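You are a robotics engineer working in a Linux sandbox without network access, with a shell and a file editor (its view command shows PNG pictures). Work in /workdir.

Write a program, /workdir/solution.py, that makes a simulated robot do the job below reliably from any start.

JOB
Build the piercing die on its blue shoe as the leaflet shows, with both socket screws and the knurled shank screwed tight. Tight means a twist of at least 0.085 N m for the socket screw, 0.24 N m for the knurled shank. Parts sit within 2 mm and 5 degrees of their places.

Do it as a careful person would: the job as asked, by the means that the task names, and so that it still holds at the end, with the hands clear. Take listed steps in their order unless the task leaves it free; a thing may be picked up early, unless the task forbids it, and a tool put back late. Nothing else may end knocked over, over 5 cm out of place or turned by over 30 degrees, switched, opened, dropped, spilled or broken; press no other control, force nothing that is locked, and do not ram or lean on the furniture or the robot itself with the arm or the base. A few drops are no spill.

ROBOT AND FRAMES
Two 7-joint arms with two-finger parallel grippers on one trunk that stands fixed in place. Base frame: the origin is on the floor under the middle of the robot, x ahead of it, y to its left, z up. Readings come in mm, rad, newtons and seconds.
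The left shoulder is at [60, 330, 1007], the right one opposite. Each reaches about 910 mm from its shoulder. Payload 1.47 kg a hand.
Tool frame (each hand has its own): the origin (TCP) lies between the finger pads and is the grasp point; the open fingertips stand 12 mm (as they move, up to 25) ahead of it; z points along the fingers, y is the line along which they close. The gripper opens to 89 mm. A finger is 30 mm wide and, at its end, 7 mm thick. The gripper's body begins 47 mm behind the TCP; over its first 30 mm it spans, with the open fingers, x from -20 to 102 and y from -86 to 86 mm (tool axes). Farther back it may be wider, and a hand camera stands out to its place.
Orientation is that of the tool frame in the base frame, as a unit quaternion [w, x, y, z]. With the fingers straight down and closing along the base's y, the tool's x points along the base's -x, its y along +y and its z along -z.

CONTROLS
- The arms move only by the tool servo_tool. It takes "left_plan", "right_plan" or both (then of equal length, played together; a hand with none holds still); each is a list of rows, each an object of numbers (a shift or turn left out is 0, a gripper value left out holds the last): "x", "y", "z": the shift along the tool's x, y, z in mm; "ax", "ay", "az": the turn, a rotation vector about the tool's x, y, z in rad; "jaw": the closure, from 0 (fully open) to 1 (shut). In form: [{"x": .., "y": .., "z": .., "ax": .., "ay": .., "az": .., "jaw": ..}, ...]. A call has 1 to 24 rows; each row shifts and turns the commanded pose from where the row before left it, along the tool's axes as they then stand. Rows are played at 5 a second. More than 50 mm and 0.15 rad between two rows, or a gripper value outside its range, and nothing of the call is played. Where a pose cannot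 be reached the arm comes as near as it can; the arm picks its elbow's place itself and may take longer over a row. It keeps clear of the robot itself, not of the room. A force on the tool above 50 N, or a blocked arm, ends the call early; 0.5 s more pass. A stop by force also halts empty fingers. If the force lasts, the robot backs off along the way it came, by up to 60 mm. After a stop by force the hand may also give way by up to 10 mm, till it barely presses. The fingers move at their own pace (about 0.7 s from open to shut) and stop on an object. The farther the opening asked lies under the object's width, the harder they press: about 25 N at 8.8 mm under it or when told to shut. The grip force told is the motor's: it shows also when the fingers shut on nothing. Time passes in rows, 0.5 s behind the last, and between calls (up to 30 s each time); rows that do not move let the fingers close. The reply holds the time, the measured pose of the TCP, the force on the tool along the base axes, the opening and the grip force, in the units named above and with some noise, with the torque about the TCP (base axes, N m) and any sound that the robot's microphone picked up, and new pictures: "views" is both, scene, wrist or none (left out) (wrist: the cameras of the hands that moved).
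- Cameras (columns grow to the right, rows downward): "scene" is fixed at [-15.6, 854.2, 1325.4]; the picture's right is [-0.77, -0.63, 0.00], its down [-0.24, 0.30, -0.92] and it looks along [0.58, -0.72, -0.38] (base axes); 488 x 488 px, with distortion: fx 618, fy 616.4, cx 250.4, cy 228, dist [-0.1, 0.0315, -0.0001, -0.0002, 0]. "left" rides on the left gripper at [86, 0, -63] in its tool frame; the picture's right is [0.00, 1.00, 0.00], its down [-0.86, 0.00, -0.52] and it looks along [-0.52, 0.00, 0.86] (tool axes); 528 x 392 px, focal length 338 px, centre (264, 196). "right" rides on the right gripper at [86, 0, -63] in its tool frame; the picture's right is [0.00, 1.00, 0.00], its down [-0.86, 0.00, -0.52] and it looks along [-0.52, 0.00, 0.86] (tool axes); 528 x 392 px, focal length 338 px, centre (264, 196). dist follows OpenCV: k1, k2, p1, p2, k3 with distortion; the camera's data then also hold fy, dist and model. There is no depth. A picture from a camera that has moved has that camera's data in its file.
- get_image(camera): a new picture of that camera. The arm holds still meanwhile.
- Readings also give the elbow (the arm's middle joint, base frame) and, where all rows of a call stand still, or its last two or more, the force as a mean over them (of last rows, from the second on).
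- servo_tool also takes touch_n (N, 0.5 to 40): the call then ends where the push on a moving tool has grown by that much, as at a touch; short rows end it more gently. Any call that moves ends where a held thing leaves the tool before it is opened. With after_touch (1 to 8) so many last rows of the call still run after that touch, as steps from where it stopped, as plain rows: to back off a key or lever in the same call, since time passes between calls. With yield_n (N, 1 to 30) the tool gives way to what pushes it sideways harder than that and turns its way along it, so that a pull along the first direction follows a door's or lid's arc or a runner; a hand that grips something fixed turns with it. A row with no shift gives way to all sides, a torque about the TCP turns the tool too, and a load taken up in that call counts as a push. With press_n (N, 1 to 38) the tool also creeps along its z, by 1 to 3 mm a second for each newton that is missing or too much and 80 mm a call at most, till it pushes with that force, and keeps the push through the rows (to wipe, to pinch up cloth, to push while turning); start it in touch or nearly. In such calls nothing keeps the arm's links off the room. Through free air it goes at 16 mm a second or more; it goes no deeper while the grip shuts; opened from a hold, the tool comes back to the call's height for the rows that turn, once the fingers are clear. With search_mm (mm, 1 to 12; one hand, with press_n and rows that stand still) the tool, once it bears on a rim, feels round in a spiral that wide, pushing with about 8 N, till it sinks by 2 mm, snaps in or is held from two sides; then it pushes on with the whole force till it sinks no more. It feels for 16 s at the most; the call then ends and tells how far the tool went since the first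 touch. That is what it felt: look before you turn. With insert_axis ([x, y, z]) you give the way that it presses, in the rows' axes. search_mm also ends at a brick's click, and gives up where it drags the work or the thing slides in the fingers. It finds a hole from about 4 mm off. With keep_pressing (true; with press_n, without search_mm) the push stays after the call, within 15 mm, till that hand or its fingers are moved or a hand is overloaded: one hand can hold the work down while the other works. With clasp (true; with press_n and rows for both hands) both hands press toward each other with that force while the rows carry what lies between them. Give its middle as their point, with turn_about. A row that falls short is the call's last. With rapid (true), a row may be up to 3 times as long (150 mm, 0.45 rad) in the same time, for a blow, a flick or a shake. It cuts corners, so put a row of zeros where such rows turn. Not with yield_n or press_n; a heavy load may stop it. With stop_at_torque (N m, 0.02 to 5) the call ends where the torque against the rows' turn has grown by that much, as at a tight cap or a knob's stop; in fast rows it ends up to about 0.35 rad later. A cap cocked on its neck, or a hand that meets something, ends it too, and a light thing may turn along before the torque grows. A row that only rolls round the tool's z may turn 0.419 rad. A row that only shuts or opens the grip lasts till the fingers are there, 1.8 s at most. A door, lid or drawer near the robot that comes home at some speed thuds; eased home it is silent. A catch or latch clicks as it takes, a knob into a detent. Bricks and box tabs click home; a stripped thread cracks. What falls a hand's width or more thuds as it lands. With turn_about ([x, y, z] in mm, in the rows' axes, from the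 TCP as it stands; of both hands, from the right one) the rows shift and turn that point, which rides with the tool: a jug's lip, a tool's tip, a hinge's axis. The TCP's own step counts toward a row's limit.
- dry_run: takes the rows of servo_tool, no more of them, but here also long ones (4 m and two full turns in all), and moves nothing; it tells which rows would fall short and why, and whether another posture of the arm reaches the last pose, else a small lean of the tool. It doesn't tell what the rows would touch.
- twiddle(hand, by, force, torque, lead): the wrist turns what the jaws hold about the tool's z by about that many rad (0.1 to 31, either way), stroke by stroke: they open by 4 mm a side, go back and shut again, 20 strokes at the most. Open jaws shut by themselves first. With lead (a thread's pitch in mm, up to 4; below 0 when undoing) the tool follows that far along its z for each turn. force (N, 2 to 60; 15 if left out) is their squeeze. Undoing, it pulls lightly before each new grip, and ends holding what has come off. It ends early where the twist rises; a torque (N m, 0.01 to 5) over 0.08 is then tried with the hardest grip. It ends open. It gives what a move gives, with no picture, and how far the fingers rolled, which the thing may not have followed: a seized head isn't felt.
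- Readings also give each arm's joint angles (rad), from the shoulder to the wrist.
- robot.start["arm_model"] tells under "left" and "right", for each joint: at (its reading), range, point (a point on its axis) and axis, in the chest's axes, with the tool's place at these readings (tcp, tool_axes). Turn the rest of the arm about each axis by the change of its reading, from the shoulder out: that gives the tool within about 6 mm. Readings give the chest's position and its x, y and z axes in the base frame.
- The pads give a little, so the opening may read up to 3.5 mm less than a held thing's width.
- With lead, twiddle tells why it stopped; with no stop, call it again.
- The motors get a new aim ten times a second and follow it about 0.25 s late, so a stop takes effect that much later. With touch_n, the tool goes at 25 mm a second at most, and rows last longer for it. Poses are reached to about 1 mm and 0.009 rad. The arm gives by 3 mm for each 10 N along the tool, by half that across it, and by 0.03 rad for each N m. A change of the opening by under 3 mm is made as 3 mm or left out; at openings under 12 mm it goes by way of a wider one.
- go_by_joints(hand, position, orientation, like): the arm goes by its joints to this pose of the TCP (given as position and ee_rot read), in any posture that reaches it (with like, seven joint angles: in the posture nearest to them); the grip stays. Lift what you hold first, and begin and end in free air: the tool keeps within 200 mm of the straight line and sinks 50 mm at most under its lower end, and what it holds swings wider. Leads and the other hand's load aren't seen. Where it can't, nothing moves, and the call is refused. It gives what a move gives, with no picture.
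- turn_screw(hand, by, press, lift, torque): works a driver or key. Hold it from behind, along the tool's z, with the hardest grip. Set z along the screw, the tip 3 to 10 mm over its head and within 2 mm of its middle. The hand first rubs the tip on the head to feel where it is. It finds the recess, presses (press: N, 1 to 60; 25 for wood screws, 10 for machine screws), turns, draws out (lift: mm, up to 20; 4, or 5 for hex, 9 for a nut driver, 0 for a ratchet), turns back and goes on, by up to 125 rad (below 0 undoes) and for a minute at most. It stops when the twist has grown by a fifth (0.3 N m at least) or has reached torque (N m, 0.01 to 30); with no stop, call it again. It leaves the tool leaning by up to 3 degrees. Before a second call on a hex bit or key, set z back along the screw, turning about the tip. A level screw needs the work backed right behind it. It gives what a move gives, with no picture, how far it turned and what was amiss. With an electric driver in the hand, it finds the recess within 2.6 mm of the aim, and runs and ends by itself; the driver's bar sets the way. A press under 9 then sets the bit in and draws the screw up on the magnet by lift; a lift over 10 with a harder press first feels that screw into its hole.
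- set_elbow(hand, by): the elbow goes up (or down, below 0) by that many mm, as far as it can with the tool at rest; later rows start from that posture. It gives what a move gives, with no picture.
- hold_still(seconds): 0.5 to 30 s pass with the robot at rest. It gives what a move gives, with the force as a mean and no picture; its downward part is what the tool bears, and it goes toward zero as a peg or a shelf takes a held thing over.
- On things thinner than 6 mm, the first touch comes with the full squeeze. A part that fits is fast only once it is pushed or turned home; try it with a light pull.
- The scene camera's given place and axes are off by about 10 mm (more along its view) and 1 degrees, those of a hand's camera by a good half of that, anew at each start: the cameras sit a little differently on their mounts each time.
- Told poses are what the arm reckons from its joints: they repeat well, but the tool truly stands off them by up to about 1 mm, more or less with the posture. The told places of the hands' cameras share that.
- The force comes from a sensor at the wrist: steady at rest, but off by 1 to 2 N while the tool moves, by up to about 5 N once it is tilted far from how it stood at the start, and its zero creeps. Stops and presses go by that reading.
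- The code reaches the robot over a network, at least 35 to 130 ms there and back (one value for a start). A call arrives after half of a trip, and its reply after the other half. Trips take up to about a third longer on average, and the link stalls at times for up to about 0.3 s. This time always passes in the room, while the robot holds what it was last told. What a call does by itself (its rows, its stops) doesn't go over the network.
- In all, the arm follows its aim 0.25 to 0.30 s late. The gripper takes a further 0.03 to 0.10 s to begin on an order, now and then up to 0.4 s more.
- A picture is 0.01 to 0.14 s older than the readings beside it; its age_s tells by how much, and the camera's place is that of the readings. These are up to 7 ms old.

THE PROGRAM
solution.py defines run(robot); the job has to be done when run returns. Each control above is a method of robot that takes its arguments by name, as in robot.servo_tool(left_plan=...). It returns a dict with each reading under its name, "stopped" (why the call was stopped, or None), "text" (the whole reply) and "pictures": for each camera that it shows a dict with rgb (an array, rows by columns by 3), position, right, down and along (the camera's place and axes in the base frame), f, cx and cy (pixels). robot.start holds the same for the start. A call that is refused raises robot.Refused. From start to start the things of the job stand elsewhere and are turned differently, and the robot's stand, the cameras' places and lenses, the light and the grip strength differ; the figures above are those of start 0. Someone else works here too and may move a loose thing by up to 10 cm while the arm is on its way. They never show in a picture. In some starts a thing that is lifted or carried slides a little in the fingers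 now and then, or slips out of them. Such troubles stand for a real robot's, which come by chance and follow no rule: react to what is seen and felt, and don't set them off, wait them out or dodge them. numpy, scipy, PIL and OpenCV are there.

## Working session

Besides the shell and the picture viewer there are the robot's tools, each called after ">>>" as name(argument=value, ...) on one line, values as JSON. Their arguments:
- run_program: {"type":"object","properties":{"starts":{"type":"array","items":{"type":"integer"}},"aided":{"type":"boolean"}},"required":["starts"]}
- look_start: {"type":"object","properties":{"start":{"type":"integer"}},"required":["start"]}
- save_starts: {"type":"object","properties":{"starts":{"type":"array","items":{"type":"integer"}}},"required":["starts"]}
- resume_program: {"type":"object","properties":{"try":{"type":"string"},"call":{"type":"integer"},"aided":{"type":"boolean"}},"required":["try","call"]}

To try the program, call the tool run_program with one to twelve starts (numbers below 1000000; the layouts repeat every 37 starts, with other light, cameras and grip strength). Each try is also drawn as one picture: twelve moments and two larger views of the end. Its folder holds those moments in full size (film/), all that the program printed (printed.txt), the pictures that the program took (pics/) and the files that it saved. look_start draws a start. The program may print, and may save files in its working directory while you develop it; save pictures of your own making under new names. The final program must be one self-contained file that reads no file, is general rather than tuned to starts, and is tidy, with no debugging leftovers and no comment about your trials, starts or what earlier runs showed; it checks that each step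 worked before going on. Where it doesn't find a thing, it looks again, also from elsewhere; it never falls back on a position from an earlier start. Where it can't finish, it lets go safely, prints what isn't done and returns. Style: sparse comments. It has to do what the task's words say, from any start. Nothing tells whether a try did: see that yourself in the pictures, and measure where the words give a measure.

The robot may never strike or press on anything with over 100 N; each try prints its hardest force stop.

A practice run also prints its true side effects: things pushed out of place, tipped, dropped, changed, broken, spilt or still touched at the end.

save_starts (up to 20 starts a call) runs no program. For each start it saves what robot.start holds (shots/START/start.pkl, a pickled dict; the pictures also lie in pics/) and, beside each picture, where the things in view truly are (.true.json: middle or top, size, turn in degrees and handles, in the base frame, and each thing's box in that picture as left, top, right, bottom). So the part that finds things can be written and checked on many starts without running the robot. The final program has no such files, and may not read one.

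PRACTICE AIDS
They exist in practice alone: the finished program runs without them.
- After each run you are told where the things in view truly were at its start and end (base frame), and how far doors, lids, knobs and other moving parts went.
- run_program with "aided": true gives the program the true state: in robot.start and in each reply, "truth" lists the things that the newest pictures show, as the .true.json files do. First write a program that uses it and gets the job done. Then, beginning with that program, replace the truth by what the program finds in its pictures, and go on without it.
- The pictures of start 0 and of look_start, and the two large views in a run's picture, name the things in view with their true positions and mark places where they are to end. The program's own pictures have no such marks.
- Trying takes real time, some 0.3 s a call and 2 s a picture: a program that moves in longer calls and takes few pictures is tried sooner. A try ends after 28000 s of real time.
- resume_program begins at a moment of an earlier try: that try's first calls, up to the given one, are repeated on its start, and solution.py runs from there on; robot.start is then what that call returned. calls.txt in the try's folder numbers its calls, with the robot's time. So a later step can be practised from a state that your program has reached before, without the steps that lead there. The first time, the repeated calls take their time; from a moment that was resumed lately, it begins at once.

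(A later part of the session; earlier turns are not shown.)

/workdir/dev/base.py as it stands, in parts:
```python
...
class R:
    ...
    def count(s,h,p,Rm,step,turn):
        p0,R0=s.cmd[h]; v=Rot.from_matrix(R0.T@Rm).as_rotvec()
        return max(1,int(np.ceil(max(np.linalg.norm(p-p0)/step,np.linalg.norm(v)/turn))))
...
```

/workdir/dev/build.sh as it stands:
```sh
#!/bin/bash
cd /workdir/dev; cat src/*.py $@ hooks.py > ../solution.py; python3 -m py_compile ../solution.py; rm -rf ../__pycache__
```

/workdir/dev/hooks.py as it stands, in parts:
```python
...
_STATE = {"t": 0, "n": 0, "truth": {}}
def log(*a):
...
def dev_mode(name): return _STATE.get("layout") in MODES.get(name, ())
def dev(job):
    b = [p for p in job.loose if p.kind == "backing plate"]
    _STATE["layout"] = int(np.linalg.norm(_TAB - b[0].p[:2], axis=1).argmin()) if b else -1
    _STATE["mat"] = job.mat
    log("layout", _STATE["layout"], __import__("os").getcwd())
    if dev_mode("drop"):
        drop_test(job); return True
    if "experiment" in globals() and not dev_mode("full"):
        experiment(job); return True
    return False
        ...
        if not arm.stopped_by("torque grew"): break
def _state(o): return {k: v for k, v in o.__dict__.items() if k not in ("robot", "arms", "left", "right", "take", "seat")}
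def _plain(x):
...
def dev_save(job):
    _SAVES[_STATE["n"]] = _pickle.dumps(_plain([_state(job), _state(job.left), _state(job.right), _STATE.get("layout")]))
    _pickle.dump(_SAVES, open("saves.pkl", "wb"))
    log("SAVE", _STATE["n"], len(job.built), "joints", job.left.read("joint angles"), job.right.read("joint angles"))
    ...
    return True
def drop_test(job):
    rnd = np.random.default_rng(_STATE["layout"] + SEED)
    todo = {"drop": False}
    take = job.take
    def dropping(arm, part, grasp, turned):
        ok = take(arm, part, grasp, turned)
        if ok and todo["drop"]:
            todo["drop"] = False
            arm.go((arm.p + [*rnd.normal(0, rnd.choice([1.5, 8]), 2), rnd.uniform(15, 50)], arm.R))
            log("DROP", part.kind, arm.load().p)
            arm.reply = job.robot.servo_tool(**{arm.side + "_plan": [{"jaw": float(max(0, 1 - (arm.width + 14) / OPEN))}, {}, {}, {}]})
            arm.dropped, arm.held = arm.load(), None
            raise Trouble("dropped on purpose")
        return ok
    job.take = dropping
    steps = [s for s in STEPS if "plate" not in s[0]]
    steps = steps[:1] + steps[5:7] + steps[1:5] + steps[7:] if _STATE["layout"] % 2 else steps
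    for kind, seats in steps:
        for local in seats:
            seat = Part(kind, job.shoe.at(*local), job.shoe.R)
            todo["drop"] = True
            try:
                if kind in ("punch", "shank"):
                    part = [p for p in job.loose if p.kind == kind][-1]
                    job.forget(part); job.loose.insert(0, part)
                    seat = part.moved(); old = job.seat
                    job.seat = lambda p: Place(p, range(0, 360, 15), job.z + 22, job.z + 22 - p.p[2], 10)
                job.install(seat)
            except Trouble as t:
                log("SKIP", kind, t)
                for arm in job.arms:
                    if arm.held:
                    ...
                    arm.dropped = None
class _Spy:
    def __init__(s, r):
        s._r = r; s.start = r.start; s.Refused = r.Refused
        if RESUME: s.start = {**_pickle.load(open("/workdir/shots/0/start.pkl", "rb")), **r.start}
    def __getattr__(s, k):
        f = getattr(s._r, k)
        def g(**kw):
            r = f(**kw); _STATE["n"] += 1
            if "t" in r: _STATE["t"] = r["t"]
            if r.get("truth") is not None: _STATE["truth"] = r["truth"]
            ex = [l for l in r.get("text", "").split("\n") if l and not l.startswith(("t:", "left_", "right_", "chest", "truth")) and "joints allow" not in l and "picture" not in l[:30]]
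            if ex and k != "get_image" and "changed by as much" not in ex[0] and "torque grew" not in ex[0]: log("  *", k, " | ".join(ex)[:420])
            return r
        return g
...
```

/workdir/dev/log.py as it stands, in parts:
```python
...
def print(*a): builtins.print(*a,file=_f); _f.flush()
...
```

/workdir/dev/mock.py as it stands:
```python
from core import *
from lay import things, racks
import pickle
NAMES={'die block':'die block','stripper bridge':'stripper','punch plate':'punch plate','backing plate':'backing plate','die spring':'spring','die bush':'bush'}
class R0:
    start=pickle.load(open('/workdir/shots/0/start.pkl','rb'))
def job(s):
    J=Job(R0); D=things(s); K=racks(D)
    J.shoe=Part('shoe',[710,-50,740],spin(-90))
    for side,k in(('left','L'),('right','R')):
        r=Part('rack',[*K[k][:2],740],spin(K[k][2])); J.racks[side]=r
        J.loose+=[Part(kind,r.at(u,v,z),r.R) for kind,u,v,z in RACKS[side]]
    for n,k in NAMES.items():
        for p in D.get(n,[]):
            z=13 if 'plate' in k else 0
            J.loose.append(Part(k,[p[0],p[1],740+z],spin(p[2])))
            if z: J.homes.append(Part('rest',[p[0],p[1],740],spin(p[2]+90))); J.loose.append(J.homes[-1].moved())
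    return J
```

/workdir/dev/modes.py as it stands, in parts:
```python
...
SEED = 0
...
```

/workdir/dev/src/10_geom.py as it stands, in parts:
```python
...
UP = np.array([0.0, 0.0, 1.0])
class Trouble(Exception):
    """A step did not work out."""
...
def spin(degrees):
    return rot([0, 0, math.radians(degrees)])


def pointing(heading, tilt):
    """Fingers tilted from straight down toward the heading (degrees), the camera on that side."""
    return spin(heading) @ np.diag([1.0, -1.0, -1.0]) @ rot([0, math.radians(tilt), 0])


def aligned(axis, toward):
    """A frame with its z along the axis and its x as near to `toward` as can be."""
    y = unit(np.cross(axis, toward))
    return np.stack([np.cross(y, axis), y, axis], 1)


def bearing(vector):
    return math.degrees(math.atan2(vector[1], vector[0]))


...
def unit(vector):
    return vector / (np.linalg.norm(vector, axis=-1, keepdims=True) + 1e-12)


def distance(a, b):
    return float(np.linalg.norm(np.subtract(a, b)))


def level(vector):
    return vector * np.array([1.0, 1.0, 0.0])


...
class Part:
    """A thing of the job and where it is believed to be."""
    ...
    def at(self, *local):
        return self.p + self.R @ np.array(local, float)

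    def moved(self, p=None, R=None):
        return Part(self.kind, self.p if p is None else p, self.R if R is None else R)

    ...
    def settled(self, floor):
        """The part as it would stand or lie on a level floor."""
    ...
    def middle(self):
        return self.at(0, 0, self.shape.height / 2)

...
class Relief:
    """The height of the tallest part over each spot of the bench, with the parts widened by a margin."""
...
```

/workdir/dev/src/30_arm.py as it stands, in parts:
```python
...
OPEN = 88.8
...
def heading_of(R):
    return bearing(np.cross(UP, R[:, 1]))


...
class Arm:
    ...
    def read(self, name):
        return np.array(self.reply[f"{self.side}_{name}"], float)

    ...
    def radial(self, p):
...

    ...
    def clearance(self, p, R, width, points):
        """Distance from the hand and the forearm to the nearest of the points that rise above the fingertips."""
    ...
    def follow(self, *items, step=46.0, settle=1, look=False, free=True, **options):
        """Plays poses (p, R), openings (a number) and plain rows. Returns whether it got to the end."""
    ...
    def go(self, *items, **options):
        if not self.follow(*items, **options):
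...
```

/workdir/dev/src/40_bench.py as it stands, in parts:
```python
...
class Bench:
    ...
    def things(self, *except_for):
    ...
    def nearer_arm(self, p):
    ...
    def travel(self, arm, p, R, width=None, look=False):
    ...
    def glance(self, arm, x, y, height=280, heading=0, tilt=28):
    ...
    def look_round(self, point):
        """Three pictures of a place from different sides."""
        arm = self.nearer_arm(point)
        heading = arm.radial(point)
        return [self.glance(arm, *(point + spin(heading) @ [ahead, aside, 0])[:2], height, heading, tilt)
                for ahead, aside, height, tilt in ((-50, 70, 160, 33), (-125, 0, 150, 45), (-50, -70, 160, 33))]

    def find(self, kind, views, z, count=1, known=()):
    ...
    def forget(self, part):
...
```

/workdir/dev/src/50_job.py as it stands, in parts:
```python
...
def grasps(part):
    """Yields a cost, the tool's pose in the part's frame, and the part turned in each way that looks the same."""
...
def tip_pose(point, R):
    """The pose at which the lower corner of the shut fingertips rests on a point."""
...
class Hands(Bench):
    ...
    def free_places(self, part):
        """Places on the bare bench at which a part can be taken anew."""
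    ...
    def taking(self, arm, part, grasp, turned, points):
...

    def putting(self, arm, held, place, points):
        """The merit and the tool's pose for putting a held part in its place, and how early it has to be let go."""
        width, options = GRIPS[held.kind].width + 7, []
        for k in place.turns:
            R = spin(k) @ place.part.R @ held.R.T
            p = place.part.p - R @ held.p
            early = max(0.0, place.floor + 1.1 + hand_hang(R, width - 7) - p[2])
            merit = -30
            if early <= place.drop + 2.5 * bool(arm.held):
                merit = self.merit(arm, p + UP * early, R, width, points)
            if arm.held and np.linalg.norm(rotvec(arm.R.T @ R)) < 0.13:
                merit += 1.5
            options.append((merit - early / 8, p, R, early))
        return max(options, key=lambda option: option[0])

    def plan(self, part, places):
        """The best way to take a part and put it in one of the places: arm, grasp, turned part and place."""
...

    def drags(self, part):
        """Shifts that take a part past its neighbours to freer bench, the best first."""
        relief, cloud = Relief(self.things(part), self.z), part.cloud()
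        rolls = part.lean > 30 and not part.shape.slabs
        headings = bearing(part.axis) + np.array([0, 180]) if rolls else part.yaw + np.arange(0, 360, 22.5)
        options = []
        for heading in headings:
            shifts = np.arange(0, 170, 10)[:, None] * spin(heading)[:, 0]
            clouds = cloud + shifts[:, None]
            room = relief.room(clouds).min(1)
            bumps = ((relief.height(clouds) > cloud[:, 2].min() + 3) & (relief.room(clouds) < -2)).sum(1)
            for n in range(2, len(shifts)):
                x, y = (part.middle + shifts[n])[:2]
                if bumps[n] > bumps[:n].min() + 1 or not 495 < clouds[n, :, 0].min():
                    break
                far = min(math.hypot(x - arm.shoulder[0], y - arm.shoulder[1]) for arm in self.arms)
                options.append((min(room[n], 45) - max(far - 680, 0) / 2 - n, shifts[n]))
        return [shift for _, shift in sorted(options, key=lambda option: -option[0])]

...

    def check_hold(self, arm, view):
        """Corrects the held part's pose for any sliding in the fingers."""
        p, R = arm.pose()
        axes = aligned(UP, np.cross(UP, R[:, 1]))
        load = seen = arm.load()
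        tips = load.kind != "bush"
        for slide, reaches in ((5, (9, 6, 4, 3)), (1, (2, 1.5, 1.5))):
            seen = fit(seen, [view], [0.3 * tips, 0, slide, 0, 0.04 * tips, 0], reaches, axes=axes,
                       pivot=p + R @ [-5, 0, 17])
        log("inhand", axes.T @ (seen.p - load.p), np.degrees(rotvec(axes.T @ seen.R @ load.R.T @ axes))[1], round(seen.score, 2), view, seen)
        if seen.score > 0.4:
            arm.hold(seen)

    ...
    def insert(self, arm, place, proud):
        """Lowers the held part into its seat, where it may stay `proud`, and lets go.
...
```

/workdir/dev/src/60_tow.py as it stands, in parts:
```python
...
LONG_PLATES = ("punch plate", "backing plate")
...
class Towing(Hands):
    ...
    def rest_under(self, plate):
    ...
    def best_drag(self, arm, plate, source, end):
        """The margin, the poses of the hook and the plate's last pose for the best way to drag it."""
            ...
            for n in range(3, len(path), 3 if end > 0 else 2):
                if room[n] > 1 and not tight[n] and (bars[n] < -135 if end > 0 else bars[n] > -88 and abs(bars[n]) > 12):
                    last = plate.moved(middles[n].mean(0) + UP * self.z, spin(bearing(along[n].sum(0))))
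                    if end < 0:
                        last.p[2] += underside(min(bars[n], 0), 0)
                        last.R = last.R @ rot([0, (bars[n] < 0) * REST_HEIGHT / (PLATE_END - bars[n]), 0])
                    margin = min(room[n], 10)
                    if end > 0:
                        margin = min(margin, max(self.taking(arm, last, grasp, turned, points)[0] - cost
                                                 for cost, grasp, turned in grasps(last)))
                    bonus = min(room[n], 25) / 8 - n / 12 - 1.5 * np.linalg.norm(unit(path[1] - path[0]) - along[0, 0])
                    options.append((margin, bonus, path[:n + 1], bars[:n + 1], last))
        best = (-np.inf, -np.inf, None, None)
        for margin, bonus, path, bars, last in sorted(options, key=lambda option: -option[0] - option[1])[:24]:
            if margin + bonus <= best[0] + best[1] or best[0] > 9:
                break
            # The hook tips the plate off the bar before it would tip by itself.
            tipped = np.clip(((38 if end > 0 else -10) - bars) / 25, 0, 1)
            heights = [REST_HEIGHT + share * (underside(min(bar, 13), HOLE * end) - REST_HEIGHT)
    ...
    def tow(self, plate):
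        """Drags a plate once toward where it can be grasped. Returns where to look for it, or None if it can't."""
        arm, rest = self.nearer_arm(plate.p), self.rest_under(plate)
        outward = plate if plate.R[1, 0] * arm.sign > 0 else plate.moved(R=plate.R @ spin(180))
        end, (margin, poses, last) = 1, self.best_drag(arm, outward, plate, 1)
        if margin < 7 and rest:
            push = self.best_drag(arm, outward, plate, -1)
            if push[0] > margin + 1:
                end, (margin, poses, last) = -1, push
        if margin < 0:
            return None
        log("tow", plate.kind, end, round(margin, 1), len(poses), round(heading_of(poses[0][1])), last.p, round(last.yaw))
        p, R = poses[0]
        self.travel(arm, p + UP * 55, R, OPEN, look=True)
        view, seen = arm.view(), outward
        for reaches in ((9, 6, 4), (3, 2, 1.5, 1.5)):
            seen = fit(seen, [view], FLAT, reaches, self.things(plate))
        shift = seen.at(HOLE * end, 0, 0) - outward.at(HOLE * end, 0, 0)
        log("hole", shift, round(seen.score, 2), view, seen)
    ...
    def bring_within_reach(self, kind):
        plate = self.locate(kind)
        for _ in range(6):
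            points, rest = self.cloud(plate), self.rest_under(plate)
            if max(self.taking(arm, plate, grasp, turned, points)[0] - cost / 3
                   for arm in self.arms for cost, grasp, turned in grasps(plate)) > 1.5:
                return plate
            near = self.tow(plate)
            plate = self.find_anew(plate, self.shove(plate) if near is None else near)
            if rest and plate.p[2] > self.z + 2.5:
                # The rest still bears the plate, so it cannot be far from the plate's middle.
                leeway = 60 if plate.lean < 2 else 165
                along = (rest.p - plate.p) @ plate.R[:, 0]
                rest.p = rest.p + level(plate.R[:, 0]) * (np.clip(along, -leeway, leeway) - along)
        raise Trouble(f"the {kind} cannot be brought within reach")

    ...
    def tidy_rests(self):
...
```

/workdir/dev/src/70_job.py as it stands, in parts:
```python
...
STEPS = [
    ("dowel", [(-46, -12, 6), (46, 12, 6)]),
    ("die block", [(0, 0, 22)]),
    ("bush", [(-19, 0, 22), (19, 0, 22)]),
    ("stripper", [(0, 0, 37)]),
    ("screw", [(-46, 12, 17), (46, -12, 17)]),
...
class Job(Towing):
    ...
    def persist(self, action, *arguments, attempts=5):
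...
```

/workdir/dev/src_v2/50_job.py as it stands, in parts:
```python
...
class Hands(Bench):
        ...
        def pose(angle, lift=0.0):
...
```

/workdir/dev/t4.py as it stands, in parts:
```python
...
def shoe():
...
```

```bash
cd /workdir/dev; python3 - <<'EOF'
def sub(path, old, new):
    s = open(path).read()
    assert s.count(old) == 1, (path, old[:60], s.count(old))
    open(path, "w").write(s.replace(old, new))
sub("src/40_bench.py", '''        heading = arm.radial(point)
        return [self.glance(arm, *(point + spin(heading) @ [ahead, aside, 0])[:2], height, heading, tilt)
                for ahead, aside, height, tilt in ((-50, 70, 160, 33), (-125, 0, 150, 45), (-50, -70, 160, 33))]
''', '''        heading, views = arm.radial(point), []
        least = np.clip((distance(point[:2], arm.shoulder[:2]) - 400) / 8, 12, 33)
        for aside, tilt in ((70, least), (0, least + 12), (-70, least)):
            spot = point + spin(heading) @ [15 - 2.7 * tilt + 15 * bool(aside), aside, 0]
            views.append(self.glance(arm, *spot[:2], 160, heading, tilt))
        return views
''')
J = "src/50_job.py"
s = open(J).read()
i, j = s.index("    def drags(self, part):"), s.index("    def check_hold(self, arm, view):")
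s = s[:i] + '''    def escapes(self, part):
        """For each way in which a part can be pushed, the shifts that take it to freer bench, the best first."""
        relief, cloud = Relief(self.things(part), self.z), part.cloud()
        headings = part.yaw + np.arange(0, 360, 90 if part.shape.slabs else 30)
        if part.lean > 30 and not part.shape.slabs:
            headings = bearing(part.axis) + np.array([0, 180])
        options = []
        for heading in headings:
            shifts = np.arange(0, 170, 10)[:, None] * spin(heading)[:, 0]
            clouds = cloud + shifts[:, None]
            room = relief.room(clouds)
            bumps = ((relief.height(clouds) > cloud[:, 2] + 3) & (room < -2)).sum(1)
            for n in range(2, len(shifts)):
                if bumps[n] > bumps[0] + 2 or clouds[n, :, 0].min() < min(500, cloud[:, 0].min()):
                    break
                far = min(distance((part.middle + shifts[n])[:2], arm.shoulder[:2]) for arm in self.arms)
                options.append((min(room[n].min(), 45) - max(far - 680, 0) / 2 - n, shifts[n]))
        return [shift for _, shift in sorted(options, key=lambda option: -option[0])]

    def pusher(self, part, shift):
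        """The merit, the arm and its first pose for pushing a part along with the shut fingertips."""
        points, own, way = self.cloud(part), part.cloud(), unit(shift)
        behind = own[own @ way < (own @ way).min() + 2]
        point = np.array([*behind.mean(0)[:2], behind[:, 2].min() + 1.5])
        options = []
        for arm, turn, tilt, aside in product(self.arms, (0, 90, 180, 270), (4, 14, 30, 45), (0, -7, 7)):
            p, R = tip_pose(point + aside * np.cross(UP, way), pointing(bearing(way) + turn, tilt))
            if self.merit(arm, p, R, 0, points) > -19:
                while arm.clearance(p, R, 0, own) < 4:
                    p = p - 2 * way
                merit = min(self.merit(arm, p + k * (shift + 5 * way), R, 0, points) for k in (0, 0.3, 0.6, 1))
                options.append((merit - abs(aside) / 10, arm, p, R))
        return max(options, key=lambda option: option[0], default=(-1,))

    def shove(self, part):
        """Pushes a part out of a spot where it cannot be grasped. Returns where to look for it."""
        for shift in self.escapes(part)[:36:3]:
            merit, *start = self.pusher(part, shift)
            if merit > 0:
                arm, p, R = start
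                log("shove", part.kind, arm.side, shift, round(merit, 1), round(heading_of(R)), round(math.degrees(math.acos(-R[2, 2]))))
                self.travel(arm, p + UP * 30, R, 0)
                if arm.follow((p, R), step=8, touch_n=5):
                    arm.follow((p + shift + 5 * unit(shift), R), touch_n=15, free=False)
                log("shoved", arm.pose()[0] - p, arm.read("ft_force"))
                arm.go((arm.p - 4 * unit(shift), R), (arm.p - 4 * unit(shift) + UP * 30, R), step=10)
                return part.middle + level(arm.p - p)
        raise Trouble(f"there is no room to take the {part.kind}")

''' + s[j:]
open(J, "w").write(s)

H = "hooks.py"
s = open(H).read()
i, j = s.index("def drop_test(job):"), s.index("class _Spy:")
s = s[:i] + '''def drop_test(job):
    """releases parts in motion during the carry"""
    rnd = np.random.default_rng(_STATE["layout"] + SEED)
    take, hover = job.take, job.hover
    counts = dict(DROPS)
    def hovering(arm, place):
        if counts.get(arm.held.kind, 0) > 0 and not _STATE.get("justdropped"):
            counts[arm.held.kind] -= 1; _STATE["justdropped"] = True
            _STATE["inject"] = (arm.side, int(rnd.integers(2, 9)), float(max(0, 1 - (arm.width + 5) / OPEN)))
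        try: return hover(arm, place)
        finally: _STATE["inject"] = None
    job.hover = hovering
    for kind, seats in STEPS:
        if kind in SKIP: continue
        for local in seats:
            _STATE["justdropped"] = False
            dev_save(job)
            try:
                job.persist(job.install, Part(kind, job.shoe.at(*local), job.shoe.R), attempts=4)
            except Trouble as t:
                log("SKIP", kind, t)
                for arm in job.arms: arm.dropped = None
        if kind in LONG_PLATES: job.tidy_rests()
''' + s[j:]
s = s.replace('''            r = f(**kw); _STATE["n"] += 1
''', '''            inj = _STATE.get("inject")
            if inj and k == "servo_tool" and inj[0] + "_plan" in kw:
                rows = kw[inj[0] + "_plan"]; n = min(inj[1], len(rows) - 1)
                rows = [dict(x) for x in rows[:n + 2]]; rows[n]["jaw"] = inj[2]
                r = f(**{inj[0] + "_plan": rows}); _STATE["inject"] = None
                log("DROP row", n, r[inj[0] + "_position"], r["stopped"])
                r["stopped"] = "left the tool"
            else:
                r = f(**kw)
            _STATE["n"] += 1
''')
open(H, "w").write(s)
sub("hooks.py", '''    if dev_mode("drop"):
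        drop_test(job); return True''', '''    if dev_mode("drop"):
        job.persist(job.bring_within_reach, "backing plate", attempts=2); job.tidy_rests()
        drop_test(job); return True''')
EOF
cat > /tmp/q.py <<'EOF'
import sys,time; sys.path.insert(0,'/workdir/dev')
from mock import *
rnd=np.random.default_rng(1); import collections
C=collections.Counter()
for it in range(40):
    J=job(int(rnd.integers(37))); kind=['pillar','dowel','stripper','die block','shank','screw','spring','punch plate'][it%8]
    for a in J.arms: a.parked=True
    old=[p for p in J.loose if p.kind==kind][0]; J.forget(old)
    stage={'pillar':6,'dowel':0,'stripper':3,'die block':1,'shank':10,'screw':4,'spring':6,'punch plate':7}[kind]
    for k,seats in STEPS[:stage]:
        for l in seats:
            if k==kind and l is seats[-1]: continue
            J.built.append(Part(k,J.shoe.at(*l),J.shoe.R)); c=[p for p in J.loose if p.kind==k]
            if c: J.forget(c[0])
    rel=Relief(J.things(),J.z)
    while 1:
        part=Part(kind,[rnd.uniform(540,860),rnd.uniform(-350,300),740],spin(rnd.uniform(0,360)))
        if not part.shape.slabs: part=part.moved(R=aligned(spin(rnd.uniform(0,360))[:,0],-UP)).settled(740)
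        if 0<rel.room(part.cloud()).min()<5: break
    J.loose.insert(0,part); t=time.time()
    seat=Part(kind,J.shoe.at(*dict(STEPS)[kind][-1]),J.shoe.R)
    res='direct' if J.plan(part,[J.seat(seat)]) else 'via' if J.plan(part,list(J.free_places(part))) else None
    if not res:
        res='STUCK'
        for shift in J.escapes(part)[:36:3]:
            m=J.pusher(part,shift)
            if m[0]>0:
                part.p=part.p+shift; res='shove %s %.1f '%(shift[:2].round(),m[0])+str('direct' if J.plan(part,[J.seat(seat)]) else 'via' if J.plan(part,list(J.free_places(part))) else None); break
    C[res.split()[0]]+=1
    if res!='direct': print(kind,part.middle.round(),round(bearing(part.axis) if part.lean>30 else part.yaw),res,'%.0fs'%(time.time()-t),flush=True)
print(C)
EOF
python3 /tmp/q.py
```

```text
die block [ 800. -145.  748.] 82 shove [ 3. 20.] 0.4 None 0s
punch plate [800. -79. 745.] 95 shove [  3. -30.] 2.0 None 0s
stripper [690. 345. 746.] 56 shove [-133.   90.] 10.7 direct 0s
shank [886.  36. 756.] -24 STUCK 0s
shank [ 780. -409.  756.] -82 shove [  15. -109.] 0.4 None 0s
screw [ 773. -111.  744.] -61 STUCK 0s
punch plate [882. 240. 745.] -54 shove [24. 18.] 10.6 None 0s
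screw [ 717. -203.  744.] 40 shove [-23. -19.] 0.4 None 0s
screw [ 672. -176.  744.] -32 via 0s
punch plate [851. 409. 745.] 80 shove [ 25. 138.] 6.6 None 0s
Counter({'direct': 30, 'shove': 7, 'STUCK': 2, 'via': 1})
```

```bash
cd /workdir/dev; python3 - <<'EOF'
def sub(path, old, new):
    s = open(path).read()
    assert s.count(old) == 1, (path, old[:60], s.count(old))
    open(path, "w").write(s.replace(old, new))
J = "src/50_job.py"
sub(J, '''    def putting(self, arm, held, place, points):''', '''    def ease(self, part, points, arms=None):
        """The merit of the best grasp of a part."""
        return max(self.taking(arm, part, grasp, turned, points)[0] - cost / 3
                   for arm in arms or self.arms for cost, grasp, turned in grasps(part))

    def putting(self, arm, held, place, points):''')
sub(J, '''        """For each way in which a part can be pushed, the shifts that take it to freer bench, the best first."""
        relief, cloud = Relief(self.things(part), self.z), part.cloud()
''', '''        """Shifts that take a part past its neighbours to where it is easier to grasp, the best first."""
        relief, points, cloud = Relief(self.things(part), self.z), self.cloud(part), part.cloud()
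''')
sub(J, '''            for n in range(2, len(shifts)):
                if bumps[n] > bumps[0] + 2 or clouds[n, :, 0].min() < min(500, cloud[:, 0].min()):
                    break
                far = min(distance((part.middle + shifts[n])[:2], arm.shoulder[:2]) for arm in self.arms)
                options.append((min(room[n].min(), 45) - max(far - 680, 0) / 2 - n, shifts[n]))
''', '''            for n in (2, 4, 6, 9, 12, 16):
                x = clouds[n, :, 0]
                if (bumps[:n + 1].max() > bumps[0] + 2 or x.min() < min(500, cloud[:, 0].min())
                        or x.max() > max(915, cloud[:, 0].max())):
                    break
                far = min(distance((part.middle + shifts[n])[:2], arm.shoulder[:2]) for arm in self.arms)
                ease = np.clip(self.ease(part.moved(part.p + shifts[n]), points), 0, 6)
                options.append((10 * ease + min(room[n].min(), 45) - max(far - 680, 0) / 2 - n, shifts[n]))
''')
sub(J, "for shift in self.escapes(part)[:36:3]:", "for shift in self.escapes(part)[:30]:")
T = "src/60_tow.py"
sub(T, '''        end, (margin, poses, last) = 1, self.best_drag(arm, outward, plate, 1)
        if margin < 7 and rest:
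            push = self.best_drag(arm, outward, plate, -1)
            if push[0] > margin + 1:
                end, (margin, poses, last) = -1, push
''', '''        end, (margin, poses, last) = 1, self.best_drag(arm, outward, plate, 1)
        if margin < 7:
            other = (outward, -1) if rest else (outward.moved(R=outward.R @ spin(180)), 1)
            drag = self.best_drag(arm, other[0], plate, other[1])
            if drag[0] > margin + 1:
                (outward, end), (margin, poses, last) = other, drag
''')
sub(T, '''                        margin = min(margin, max(self.taking(arm, last, grasp, turned, points)[0] - cost
                                                 for cost, grasp, turned in grasps(last)))
''', '''                        margin = min(margin, self.ease(last, points, [arm]))
''')
sub(T, '''            points, rest = self.cloud(plate), self.rest_under(plate)
            if max(self.taking(arm, plate, grasp, turned, points)[0] - cost / 3
                   for arm in self.arms for cost, grasp, turned in grasps(plate)) > 1.5:
                return plate
            near = self.tow(plate)
''', '''            if self.ease(plate, self.cloud(plate)) > 1.5:
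                return plate
            rest, near = self.rest_under(plate), self.tow(plate)
''')
s=open('/tmp/q.py').read()
s=s.replace("range(40)","range(120)").replace("""    if not res:
        res='STUCK'
        for shift in J.escapes(part)[:36:3]:
            m=J.pusher(part,shift)
            if m[0]>0:
                part.p=part.p+shift; res='shove %s %.1f '%(shift[:2].round(),m[0])+str('direct' if J.plan(part,[J.seat(seat)]) else 'via' if J.plan(part,list(J.free_places(part))) else None); break
""","""    p0=part.middle.round(); steps=''
    for k in range(4):
        if res: break
        if kind=='punch plate':
            arm=J.nearer_arm(part.p); d=max((J.best_drag(arm,o,part,1) for o in (part,part.moved(R=part.R@spin(180)))),key=lambda d:d[0])
            if d[0]>=0:
                part.p,part.R=d[2].p,d[2].R; steps+=' tow'; res='direct' if J.plan(part,[J.seat(seat)]) else None; continue
        for shift in J.escapes(part)[:30]:
            m=J.pusher(part,shift)
            if m[0]>0:
                part.p=part.p+shift; steps+=' %s'%(shift[:2].round()); res='direct' if J.plan(part,[J.seat(seat)]) else 'via' if J.plan(part,list(J.free_places(part))) else None; break
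        else: break
    res=(res or 'STUCK')+steps
""").replace("part.middle.round(),round(bear","p0,round(bear").replace("if res!='direct':","if res not in('direct','via'):")
open('/tmp/q.py','w').write(s)
EOF
python3 /tmp/q.py
```

```text
die block [ 797. -165.  748.] 82 STUCK [ 3. 20.] [ 3. 20.] [ -3. -20.] [ 3. 20.] 0s
punch plate [797. -49. 745.] 95 STUCK [  2. -20.] [  2. -20.] [-2. 20.] [  2. -20.] 1s
stripper [823. 255. 746.] 56 direct [-133.   90.] 0s
shank [886.  36. 756.] -24 STUCK 0s
shank [ 765. -300.  756.] -82 STUCK [  16. -119.] [-3. 20.] [  3. -20.] [-3. 20.] 1s
screw [ 773. -111.  744.] -61 STUCK 0s
punch plate [858. 222. 745.] 126 direct tow 1s
screw [ 739. -184.  744.] 40 STUCK [-15. -13.] [-15. -13.] [15. 13.] [-15. -13.] 1s
punch plate [826. 271. 745.] 113 direct tow 0s
pillar [ 778. -124.  749.] 95 STUCK [  8. -90.] [  2. -20.] [  2. -20.] [-2. 20.] 1s
screw [ 779. -233.  744.] -80 STUCK [  27. -158.] [  3. -20.] [-3. 20.] [  3. -20.] 1s
spring [ 774. -158.  753.] -91 STUCK [ -1. -60.] [ -0. -20.] [ 0. 20.] [ -0. -20.] 1s
stripper [829. 263. 746.] -124 direct [34. 50.] [-133.   90.] 0s
screw [799. 140. 744.] -87 STUCK [ -6. 120.] [-1. 20.] [-1. 20.] [-1. 20.] 1s
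spring [758. 124. 753.] -98 direct [ -3. -20.] 0s
punch plate [830. 167. 745.] 113 direct tow 0s
dowel [ 853. -189.  744.] -61 STUCK [ 43. -79.] [-10.  18.] [ 10. -18.] [-10.  18.] 0s
punch plate [801. -94. 745.] -100 STUCK [ -7. -39.] [ 3. 20.] [ -3. -20.] [ 3. 20.] 1s
dowel [ 800. -240.  744.] -102 direct [ 8. 39.] 0s
die block [ 811. -172.  748.] 103 STUCK [-4. 19.] [-4. 19.] [  4. -19.] [-4. 19.] 0s
shank [795. -50. 756.] -20 STUCK [19. -7.] [19. -7.] [19. -7.] [19. -7.] 1s
screw [ 582. -144.  744.] -64 direct [-70. 144.] 0s
shank [767. 141. 756.] 89 direct [ -1. -60.] 0s
shank [635. -71. 756.] -70 direct [-41. 113.] 1s
die block [768. 142. 748.] 89 direct [  3. 120.] [  4. 160.] 0s
die block [814. 191. 748.] 88 direct [  4. 120.] [-60.   2.] 0s
shank [650. 206. 756.] 65 direct [ -51. -109.] 0s
dowel [ 770. -110.  744.] 95 STUCK [  10. -120.] [-2. 20.] [  2. -20.] [-2. 20.] 1s
spring [ 847. -309.  753.] -63 STUCK [ 18. -36.] [  9. -18.] [-9. 18.] [  9. -18.] 0s
Counter({'direct': 100, 'STUCK': 16, 'via': 4})
```

```bash
cd /workdir/dev; python3 - <<'EOF'
def sub(path, old, new):
    s = open(path).read()
    assert s.count(old) == 1, (path, old[:60], s.count(old))
    open(path, "w").write(s.replace(old, new))
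J = "src/50_job.py"
sub(J, '''        headings = part.yaw + np.arange(0, 360, 90 if part.shape.slabs else 30)
        if part.lean > 30 and not part.shape.slabs:
            headings = bearing(part.axis) + np.array([0, 180])
        options = []
        for heading in headings:
            shifts = np.arange(0, 170, 10)[:, None] * spin(heading)[:, 0]
''', '''        lying = part.lean > 30 and not part.shape.slabs
        options = []
        for turn in range(0, 360, 90 if lying or part.shape.slabs else 30):
            shifts = np.arange(0, 170, 10)[:, None] * spin(turn + (bearing(part.axis) if lying else part.yaw))[:, 0]
''')
sub(J, '''                options.append((10 * ease + min(room[n].min(), 45) - max(far - 680, 0) / 2 - n, shifts[n]))
''', '''                cost = max(far - 680, 0) / 2 + n + 25 * (lying and turn % 180 > 0)
                options.append((10 * ease + min(room[n].min(), 45) - cost, shifts[n]))
''')
sub(J, '''        behind = own[own @ way < (own @ way).min() + 2]
        point = np.array([*behind.mean(0)[:2], behind[:, 2].min() + 1.5])
''', '''        point = part.middle + way * ((own - part.middle) @ way).min()
        point[2] = own[np.linalg.norm(level(own - point), axis=1) < 25, 2].min() + 1.5
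''')
sub(J, '''                    arm.follow((p + shift + 5 * unit(shift), R), touch_n=15, free=False)
''', '''                    # The last rows are short, so that a round part does not roll on.
                    arm.follow(*[(p + shift + k * unit(shift), R) for k in (-2, 1, 3, 4, 4.6, 5)], touch_n=15, free=False)
''')
sub(J, "point[2] = own[np.linalg.norm(level(own - point), axis=1) < 25, 2].min() + 1.5", "point[2] = own[np.argsort(np.linalg.norm(level(own - point), axis=1))[:len(own) // 3], 2].min() + 1.5")
EOF
python3 /tmp/q.py | grep -E "STUCK|Counter"
cat > modes.py <<'EOF'

MODES = {"drop": range(37)}
SEED = 1
RESUME = None
DROPS = {"die block": 1, "stripper": 1, "pillar": 2, "spring": 1, "punch plate": 1, "backing plate": 1, "shank": 1}
SKIP = ("screw", "bush", "punch")
EOF
./build.sh modes.py; python3 t12.py "[0,1,2]"
```

```text
die block [ 797. -165.  748.] 82 STUCK [ 3. 20.] [ 3. 20.] [ -3. -20.] [ 3. 20.] 0s
punch plate [797. -49. 745.] 95 STUCK [  2. -20.] [  2. -20.] [-2. 20.] [  2. -20.] 1s
shank [886.  36. 756.] -24 STUCK 0s
screw [ 773. -111.  744.] -61 STUCK 0s
screw [ 739. -184.  744.] 40 STUCK [-15. -13.] [-15. -13.] [15. 13.] [-15. -13.] 1s
pillar [ 778. -124.  749.] 95 STUCK [  8. -90.] [  2. -20.] [  2. -20.] [-2. 20.] 1s
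screw [799. 140. 744.] -87 STUCK [ -6. 120.] [-1. 20.] [-1. 20.] [-1. 20.] 1s
dowel [ 853. -189.  744.] -61 STUCK [ 43. -79.] [-10.  18.] [ 10. -18.] [-10.  18.] 0s
punch plate [801. -94. 745.] -100 STUCK [ -7. -39.] [ 3. 20.] [ -3. -20.] [ 3. 20.] 1s
die block [ 811. -172.  748.] 103 STUCK [-4. 19.] [-4. 19.] [  4. -19.] [-4. 19.] 0s
shank [795. -50. 756.] -20 STUCK [19. -7.] [19. -7.] [ 7. 19.] [19. -7.] 1s
Counter({'direct': 105, 'STUCK': 11, 'via': 4})
0 t=806 n=363 sw=3 cpu 11 ['PUSH backing plate']
1 t=783 n=353 sw=3 cpu 7 []
2 t=778 n=349 sw=1 cpu 6 []
```

>>> run_program(starts=[4,5,6,7], aided=true)

```text
start 4: the program ran to its end; ended at 148 s after 40 calls; force stops 0; side effects: none; picture: runs/016_start4/film.png
truly, at the start (base frame, mm): die block middle [618.0, 146.0, 747.0], turned -88.0 degrees; stripper bridge middle [536.0, -274.0, 746.0], turned -95.0 degrees; punch plate middle [858.0, 114.0, 758.0], turned -97.0 degrees; backing plate middle [884.0, -129.0, 757.0], turned -79.0 degrees; guide pillar middle [753.0, 256.0, 796.0], turned -96.0 degrees; die spring middle [545.0, -85.0, 765.0], turned -80.0 degrees; steel dowel middle [694.0, 267.0, 768.0], turned -96.0 degrees; die bush middle [591.0, -22.0, 747.0], turned -111.0 degrees; piercing punch middle [674.0, -275.0, 765.0], turned -64.0 degrees; guide pillar middle [745.0, 176.0, 796.0], turned -96.0 degrees; die spring middle [558.0, -132.0, 765.0], turned -104.0 degrees; steel dowel middle [689.0, 222.0, 768.0], turned -96.0 degrees; die bush middle [629.0, -119.0, 747.0], turned -107.0 degrees; piercing punch middle [694.0, -315.0, 765.0], turned -64.0 degrees; socket screw middle [714.0, -356.0, 765.0], turned -64.0 degrees; socket screw middle [768.0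, -329.0, 765.0], turned -64.0 degrees
truly, at the end (base frame, mm): die block middle [618.0, 146.0, 747.0], turned -88.0 degrees; stripper bridge middle [536.0, -274.0, 746.0], turned -95.0 degrees; punch plate middle [858.0, 114.0, 758.0], turned -97.0 degrees; backing plate middle [754.0, -479.0, 744.0], turned -112.0 degrees; guide pillar middle [753.0, 256.0, 796.0], turned -96.0 degrees; die spring middle [545.0, -85.0, 765.0], turned -80.0 degrees; steel dowel middle [694.0, 267.0, 768.0], turned -96.0 degrees; die bush middle [591.0, -22.0, 747.0], turned -111.0 degrees; piercing punch middle [674.0, -274.0, 765.0], turned -65.0 degrees; guide pillar middle [745.0, 176.0, 796.0], turned -96.0 degrees; die spring middle [558.0, -132.0, 765.0], turned -104.0 degrees; steel dowel middle [689.0, 222.0, 768.0], turned -96.0 degrees; die bush middle [629.0, -119.0, 747.0], turned -107.0 degrees; piercing punch middle [693.0, -315.0, 765.0], turned -65.0 degrees; knurled shank middle [684.0, 177.0, 780.0], turned -96.0 degrees; plate rest middle [886.0, -145.0, 746.0], turned -77.0 degrees
n.py", line 1860, in build
    if dev(self): return
       ~~~^^^^^^
  File "solution.py", line 1931, in dev
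    drop_test(job); return True
    ~~~~~~~~~^^^^^
  File "solution.py", line 1982, in drop_test
    dev_save(job)
    ~~~~~~~~^^^^^
  File "solution.py", line 1958, in dev_save
    _SAVES[_STATE["n"]] = _pickle.dumps(_plain([_state(job), _state(job.left), _state(job.right), _STATE.get("layout")]))
                          ~~~~~~~~~~~~~^^^^^^^^^^^^^^^^^^^^^^^^^^^^^^^^^^^^^^^^^^^^^^^^^^^^^^^^^^^^^^^^^^^^^^^^^^^^^^^^^^
AttributeError: Can't get local object 'drop_test.<locals>.hovering'

start 5: the program ran to its end; ended at 180 s after 52 calls; force stops 0; side effects: none; picture: runs/016_start5/film.png
truly, at the start (base frame, mm): die block middle [549.0, 144.0, 747.0], turned -96.0 degrees; stripper bridge middle [550.0, -285.0, 746.0], turned -80.0 degrees; punch plate middle [871.0, 104.0, 758.0], turned -84.0 degrees; backing plate middle [817.0, -126.0, 757.0], turned -97.0 degrees; guide pillar middle [739.0, 253.0, 796.0], turned -95.0 degrees; die spring middle [583.0, 52.0, 765.0], turned -102.0 degrees; steel dowel middle [680.0, 263.0, 768.0], turned -95.0 degrees; die bush middle [636.0, 14.0, 747.0], turned -103.0 degrees; piercing punch middle [664.0, -270.0, 765.0], turned -93.0 degrees; guide pillar middle [733.0, 174.0, 796.0], turned -95.0 degrees; die spring middle [686.0, -207.0, 765.0], turned -83.0 degrees; steel dowel middle [676.0, 219.0, 768.0], turned -95.0 degrees; die bush middle [589.0, -138.0, 747.0], turned -118.0 degrees; piercing punch middle [662.0, -315.0, 765.0], turned -93.0 degrees; socket screw middle [660.0, -360.0, 765.0], turned -93.0 degrees; socket screw middle [720.0, -363.0, 765.0], turned -93.0 degrees
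truly, at the end (base frame, mm): die block middle [549.0, 144.0, 747.0], turned -96.0 degrees; stripper bridge middle [550.0, -285.0, 746.0], turned -80.0 degrees; punch plate middle [871.0, 104.0, 758.0], turned -84.0 degrees; backing plate middle [724.0, -535.0, 744.0], turned -112.0 degrees; guide pillar middle [739.0, 253.0, 796.0], turned -95.0 degrees; die spring middle [583.0, 52.0, 765.0], turned -102.0 degrees; steel dowel middle [680.0, 263.0, 768.0], turned -95.0 degrees; die bush middle [636.0, 14.0, 747.0], turned -103.0 degrees; piercing punch middle [664.0, -270.0, 765.0], turned -93.0 degrees; die spring middle [686.0, -207.0, 765.0], turned -83.0 degrees; steel dowel middle [676.0, 219.0, 768.0], turned -95.0 degrees; die bush middle [589.0, -138.0, 747.0], turned -118.0 degrees; piercing punch middle [662.0, -315.0, 765.0], turned -93.0 degrees; knurled shank middle [672.0, 174.0, 780.0], turned -95.0 degrees; hex key middle [723.0, -288.0, 802.0], turned -94.0 degrees; plate rest middle [817.0, -130.0, 746.0], turned -97.0 degrees
n.py", line 1860, in build
    if dev(self): return
       ~~~^^^^^^
  File "solution.py", line 1931, in dev
    drop_test(job); return True
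    ~~~~~~~~~^^^^^
  File "solution.py", line 1982, in drop_test
    dev_save(job)
    ~~~~~~~~^^^^^
  File "solution.py", line 1958, in dev_save
    _SAVES[_STATE["n"]] = _pickle.dumps(_plain([_state(job), _state(job.left), _state(job.right), _STATE.get("layout")]))
                          ~~~~~~~~~~~~~^^^^^^^^^^^^^^^^^^^^^^^^^^^^^^^^^^^^^^^^^^^^^^^^^^^^^^^^^^^^^^^^^^^^^^^^^^^^^^^^^^
AttributeError: Can't get local object 'drop_test.<locals>.hovering'

start 6: the program ran to its end; ended at 167 s after 47 calls; force stops 0; side effects: none; picture: runs/016_start6/film.png
truly, at the start (base frame, mm): die block middle [573.0, 176.0, 747.0], turned -110.0 degrees; stripper bridge middle [547.0, -276.0, 746.0], turned -101.0 degrees; punch plate middle [882.0, 83.0, 758.0], turned -85.0 degrees; backing plate middle [822.0, -173.0, 757.0], turned -99.0 degrees; guide pillar middle [756.0, 192.0, 796.0], turned -115.0 degrees; die spring middle [552.0, -5.0, 765.0], turned -56.0 degrees; steel dowel middle [704.0, 222.0, 768.0], turned -115.0 degrees; die bush middle [613.0, -31.0, 747.0], turned -83.0 degrees; piercing punch middle [684.0, -252.0, 765.0], turned -98.0 degrees; guide pillar middle [722.0, 120.0, 796.0], turned -115.0 degrees; die spring middle [606.0, -171.0, 765.0], turned -79.0 degrees; steel dowel middle [685.0, 182.0, 768.0], turned -115.0 degrees; die bush middle [590.0, -84.0, 747.0], turned -98.0 degrees; piercing punch middle [678.0, -297.0, 765.0], turned -98.0 degrees; socket screw middle [672.0, -341.0, 765.0], turned -98.0 degrees; socket screw middle [732.0, -349.0, 765.0], turned -98.0 degrees
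truly, at the end (base frame, mm): die block middle [573.0, 176.0, 747.0], turned -110.0 degrees; stripper bridge middle [547.0, -276.0, 746.0], turned -101.0 degrees; punch plate middle [882.0, 83.0, 758.0], turned -85.0 degrees; backing plate middle [727.0, -519.0, 744.0], turned -111.0 degrees; guide pillar middle [756.0, 192.0, 796.0], turned -115.0 degrees; die spring middle [552.0, -5.0, 765.0], turned -56.0 degrees; steel dowel middle [704.0, 222.0, 768.0], turned -115.0 degrees; die bush middle [613.0, -31.0, 747.0], turned -83.0 degrees; piercing punch middle [684.0, -252.0, 765.0], turned -98.0 degrees; guide pillar middle [722.0, 120.0, 796.0], turned -115.0 degrees; die spring middle [606.0, -171.0, 765.0], turned -79.0 degrees; steel dowel middle [685.0, 182.0, 768.0], turned -115.0 degrees; die bush middle [590.0, -84.0, 747.0], turned -98.0 degrees; piercing punch middle [678.0, -297.0, 765.0], turned -98.0 degrees; socket screw middle [672.0, -341.0, 765.0], turned -98.0 degrees; socket screw middle [732.0, -349.0, 765.0], turned -98.0 degrees
n.py", line 1860, in build
    if dev(self): return
       ~~~^^^^^^
  File "solution.py", line 1931, in dev
    drop_test(job); return True
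    ~~~~~~~~~^^^^^
  File "solution.py", line 1982, in drop_test
    dev_save(job)
    ~~~~~~~~^^^^^
  File "solution.py", line 1958, in dev_save
    _SAVES[_STATE["n"]] = _pickle.dumps(_plain([_state(job), _state(job.left), _state(job.right), _STATE.get("layout")]))
                          ~~~~~~~~~~~~~^^^^^^^^^^^^^^^^^^^^^^^^^^^^^^^^^^^^^^^^^^^^^^^^^^^^^^^^^^^^^^^^^^^^^^^^^^^^^^^^^^
AttributeError: Can't get local object 'drop_test.<locals>.hovering'

start 7: the program ran to its end; ended at 116 s after 32 calls; force stops 0; side effects: none; picture: runs/016_start7/film.png
truly, at the start (base frame, mm): die block middle [574.0, 172.0, 747.0], turned -64.0 degrees; stripper bridge middle [580.0, -297.0, 746.0], turned -111.0 degrees; punch plate middle [849.0, 113.0, 758.0], turned -103.0 degrees; backing plate middle [861.0, -209.0, 757.0], turned -83.0 degrees; guide pillar middle [731.0, 232.0, 796.0], turned -83.0 degrees; die spring middle [531.0, -84.0, 765.0], turned -118.0 degrees; steel dowel middle [671.0, 230.0, 768.0], turned -83.0 degrees; die bush middle [570.0, 22.0, 747.0], turned -106.0 degrees; piercing punch middle [690.0, -233.0, 765.0], turned -73.0 degrees; guide pillar middle [740.0, 153.0, 796.0], turned -83.0 degrees; die spring middle [567.0, -161.0, 765.0], turned -98.0 degrees; steel dowel middle [676.0, 186.0, 768.0], turned -83.0 degrees; die bush middle [569.0, -14.0, 747.0], turned -67.0 degrees; piercing punch middle [703.0, -276.0, 765.0], turned -73.0 degrees; socket screw middle [716.0, -319.0, 765.0], turned -73.0 degrees; socket screw middle [774.0, -301.0, 765.0], turned -73.0 degrees
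truly, at the end (base frame, mm): die block middle [574.0, 172.0, 747.0], turned -64.0 degrees; stripper bridge middle [580.0, -297.0, 746.0], turned -111.0 degrees; punch plate middle [849.0, 113.0, 758.0], turned -103.0 degrees; backing plate middle [750.0, -496.0, 744.0], turned -115.0 degrees; guide pillar middle [731.0, 232.0, 796.0], turned -83.0 degrees; die spring middle [531.0, -84.0, 765.0], turned -118.0 degrees; steel dowel middle [671.0, 230.0, 768.0], turned -83.0 degrees; die bush middle [570.0, 22.0, 747.0], turned -106.0 degrees; piercing punch middle [690.0, -233.0, 765.0], turned -73.0 degrees; guide pillar middle [740.0, 153.0, 796.0], turned -83.0 degrees; die spring middle [567.0, -161.0, 765.0], turned -98.0 degrees; steel dowel middle [676.0, 186.0, 768.0], turned -83.0 degrees; die bush middle [569.0, -14.0, 747.0], turned -67.0 degrees; piercing punch middle [703.0, -276.0, 765.0], turned -73.0 degrees; socket screw middle [716.0, -319.0, 765.0], turned -73.0 degrees; socket screw middle [774.0, -301.0, 765.0], turned -73.0 degrees
n.py", line 1860, in build
    if dev(self): return
       ~~~^^^^^^
  File "solution.py", line 1931, in dev
    drop_test(job); return True
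    ~~~~~~~~~^^^^^
  File "solution.py", line 1982, in drop_test
    dev_save(job)
    ~~~~~~~~^^^^^
  File "solution.py", line 1958, in dev_save
    _SAVES[_STATE["n"]] = _pickle.dumps(_plain([_state(job), _state(job.left), _state(job.right), _STATE.get("layout")]))
                          ~~~~~~~~~~~~~^^^^^^^^^^^^^^^^^^^^^^^^^^^^^^^^^^^^^^^^^^^^^^^^^^^^^^^^^^^^^^^^^^^^^^^^^^^^^^^^^^
AttributeError: Can't get local object 'drop_test.<locals>.hovering'
```

```bash
cd /workdir/dev; sed -i 's/"left", "right", "take", "seat")/"left", "right", "take", "seat", "hover")/' hooks.py; ./build.sh modes.py; cd ../runs; for d in 016*; do echo $d; sed -n '/layout/,/Traceback/p' $d/log.txt | grep -E "tow|found|rest \[|TROUBLE|untwist|\*" | cut -c1-140; done
```

```text
016_start4
  18    54 tow backing plate -1 6.4 4 19 [ 889.93 -158.83  752.83] -79 
  27    98 found backing plate [ 889.54 -154.7   756.17] [-0.  0.  1.] -77.6 T[[890,-155,757,-77,0]] 
  27    98 tow backing plate 1 6.4 40 30 [ 764.21 -492.74  739.83] -124 
  37   138 found backing plate [ 753.26 -479.27  743.83] [0. 0. 1.] -111.7 T[[754,-479,744,-112,0]] 
  40   148   guess rest [ 886.75 -146.47  743.55] [ 0.01 -0.05  1.  ] 0.5 0.62 False True 
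  40   148   guess rest [858.78 -26.06 747.49] [ 0.03 -0.01  1.  ] 0.46 0.35 False False 
  40   148 found rest [ 886.72 -146.88  746.33] [0. 0. 1.] -167.6 T[] 
  40   148 rest [  2.7  -17.47   0.  ] 1 
016_start5
  18    54 tow backing plate -1 9.4 12 21 [ 803.61 -236.5   747.97] -97 
  27   109 found backing plate [ 808.4  -232.55  755.5 ] [0.01 0.   1.  ] -94.3 T[[809,-233,757,-94,0]] 
  27   109 tow backing plate 1 9.8 34 61 [ 723.47 -540.01  738.99] -114 
  37   148 found backing plate [ 723.72 -535.28  742.99] [0. 0. 1.] -112.1 T[[724,-535,744,-112,0]] 
  40   158   guess rest [ 809.76 -219.71  746.95] [ 0.02 -0.01  1.  ] 0.54 0.73 False True 
  40   158   guess rest [ 795.09 -343.1   749.67] [0.04 0.04 1.  ] 0.41 0.38 False False 
  40   158 found rest [ 809.87 -220.34  745.49] [0. 0. 1.] -6.5 T[] 
  40   158 rest [ -6.68 -93.08   0.  ] 0 
  41   161 seen rest [0.   0.05 0.  ] -0.06 score 0.69 #11
  52   180   guess rest [ 816.16 -132.87  745.58] [ 0.01 -0.    1.  ] 0.49 0.74 False True 
  52   180   guess rest [831.24  -9.72 748.28] [-0.01 -0.04  1.  ] 0.4 0.32 False False 
  52   180 found rest [ 816.15 -132.85  745.49] [0. 0. 1.] -6.9 T[[817,-130,746,-97,0]] 
  52   180 rest [-0.4  -5.58  0.  ] 0 
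016_start6
  18    55 tow backing plate -1 9.5 12 -19 [ 806.86 -280.65  747.73] -98 
  27   110 found backing plate [ 805.26 -279.14  756.67] [ 0.01 -0.01  1.  ] -99.5 T[[805,-280,757,-100,0]] 
  27   110 tow backing plate 1 10 28 33 [ 733.41 -521.3   738.75] -117 
  37   144 found backing plate [ 727.66 -518.08  742.75] [0. 0. 1.] -111.0 T[[727,-519,744,-111,0]] 
  39   153 untwist right [-0.19  0.56  0.52  1.66 -0.66  0.47  0.55] -> [ 0.14  0.33  0.    2.09 -0.   -0.07 -0.  ] 
  42   157   guess rest [ 809.61 -250.92  746.28] [-0.   -0.01  1.  ] 0.53 0.66 False True 
  42   157   guess rest [ 795.06 -373.61  749.99] [-0.02  0.06  1.  ] 0.34 0.34 False False 
  42   157 found rest [ 809.61 -250.92  746.28] [-0.   -0.01  1.  ] -7.7 T[] 
  42   157 rest [-13.27 -79.01   1.03] 1 
  43   161 seen rest [-0.92 -2.03  0.  ] -0.02 score 0.83 #11
  47   167   * servo_tool stopped in row 4 (right hand): the held thing left the tool; the commanded pose is now the measured one 
  47   167 TROUBLE the rest slipped out of the fingers 
016_start7
  18    56 tow backing plate 1 10 37 15 [ 763.63 -505.58  739.5 ] -126 
  29   105 found backing plate [ 749.52 -496.48  743.5 ] [0. 0. 1.] -114.8 T[[750,-496,744,-115,0]] 
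  32   116   guess rest [ 860.08 -220.69  747.41] [ 0.02 -0.02  1.  ] 0.54 0.64 False True 
  32   116   guess rest [ 733.1  -267.27  745.92] [-0.03  0.11  0.99] 0.31 0.97 True True 
  32   116 found rest [ 860.34 -220.9   746.  ] [0. 0. 1.] -173.7 T[] 
  32   116 rest [  0.86 -12.14   0.  ] 0 
```

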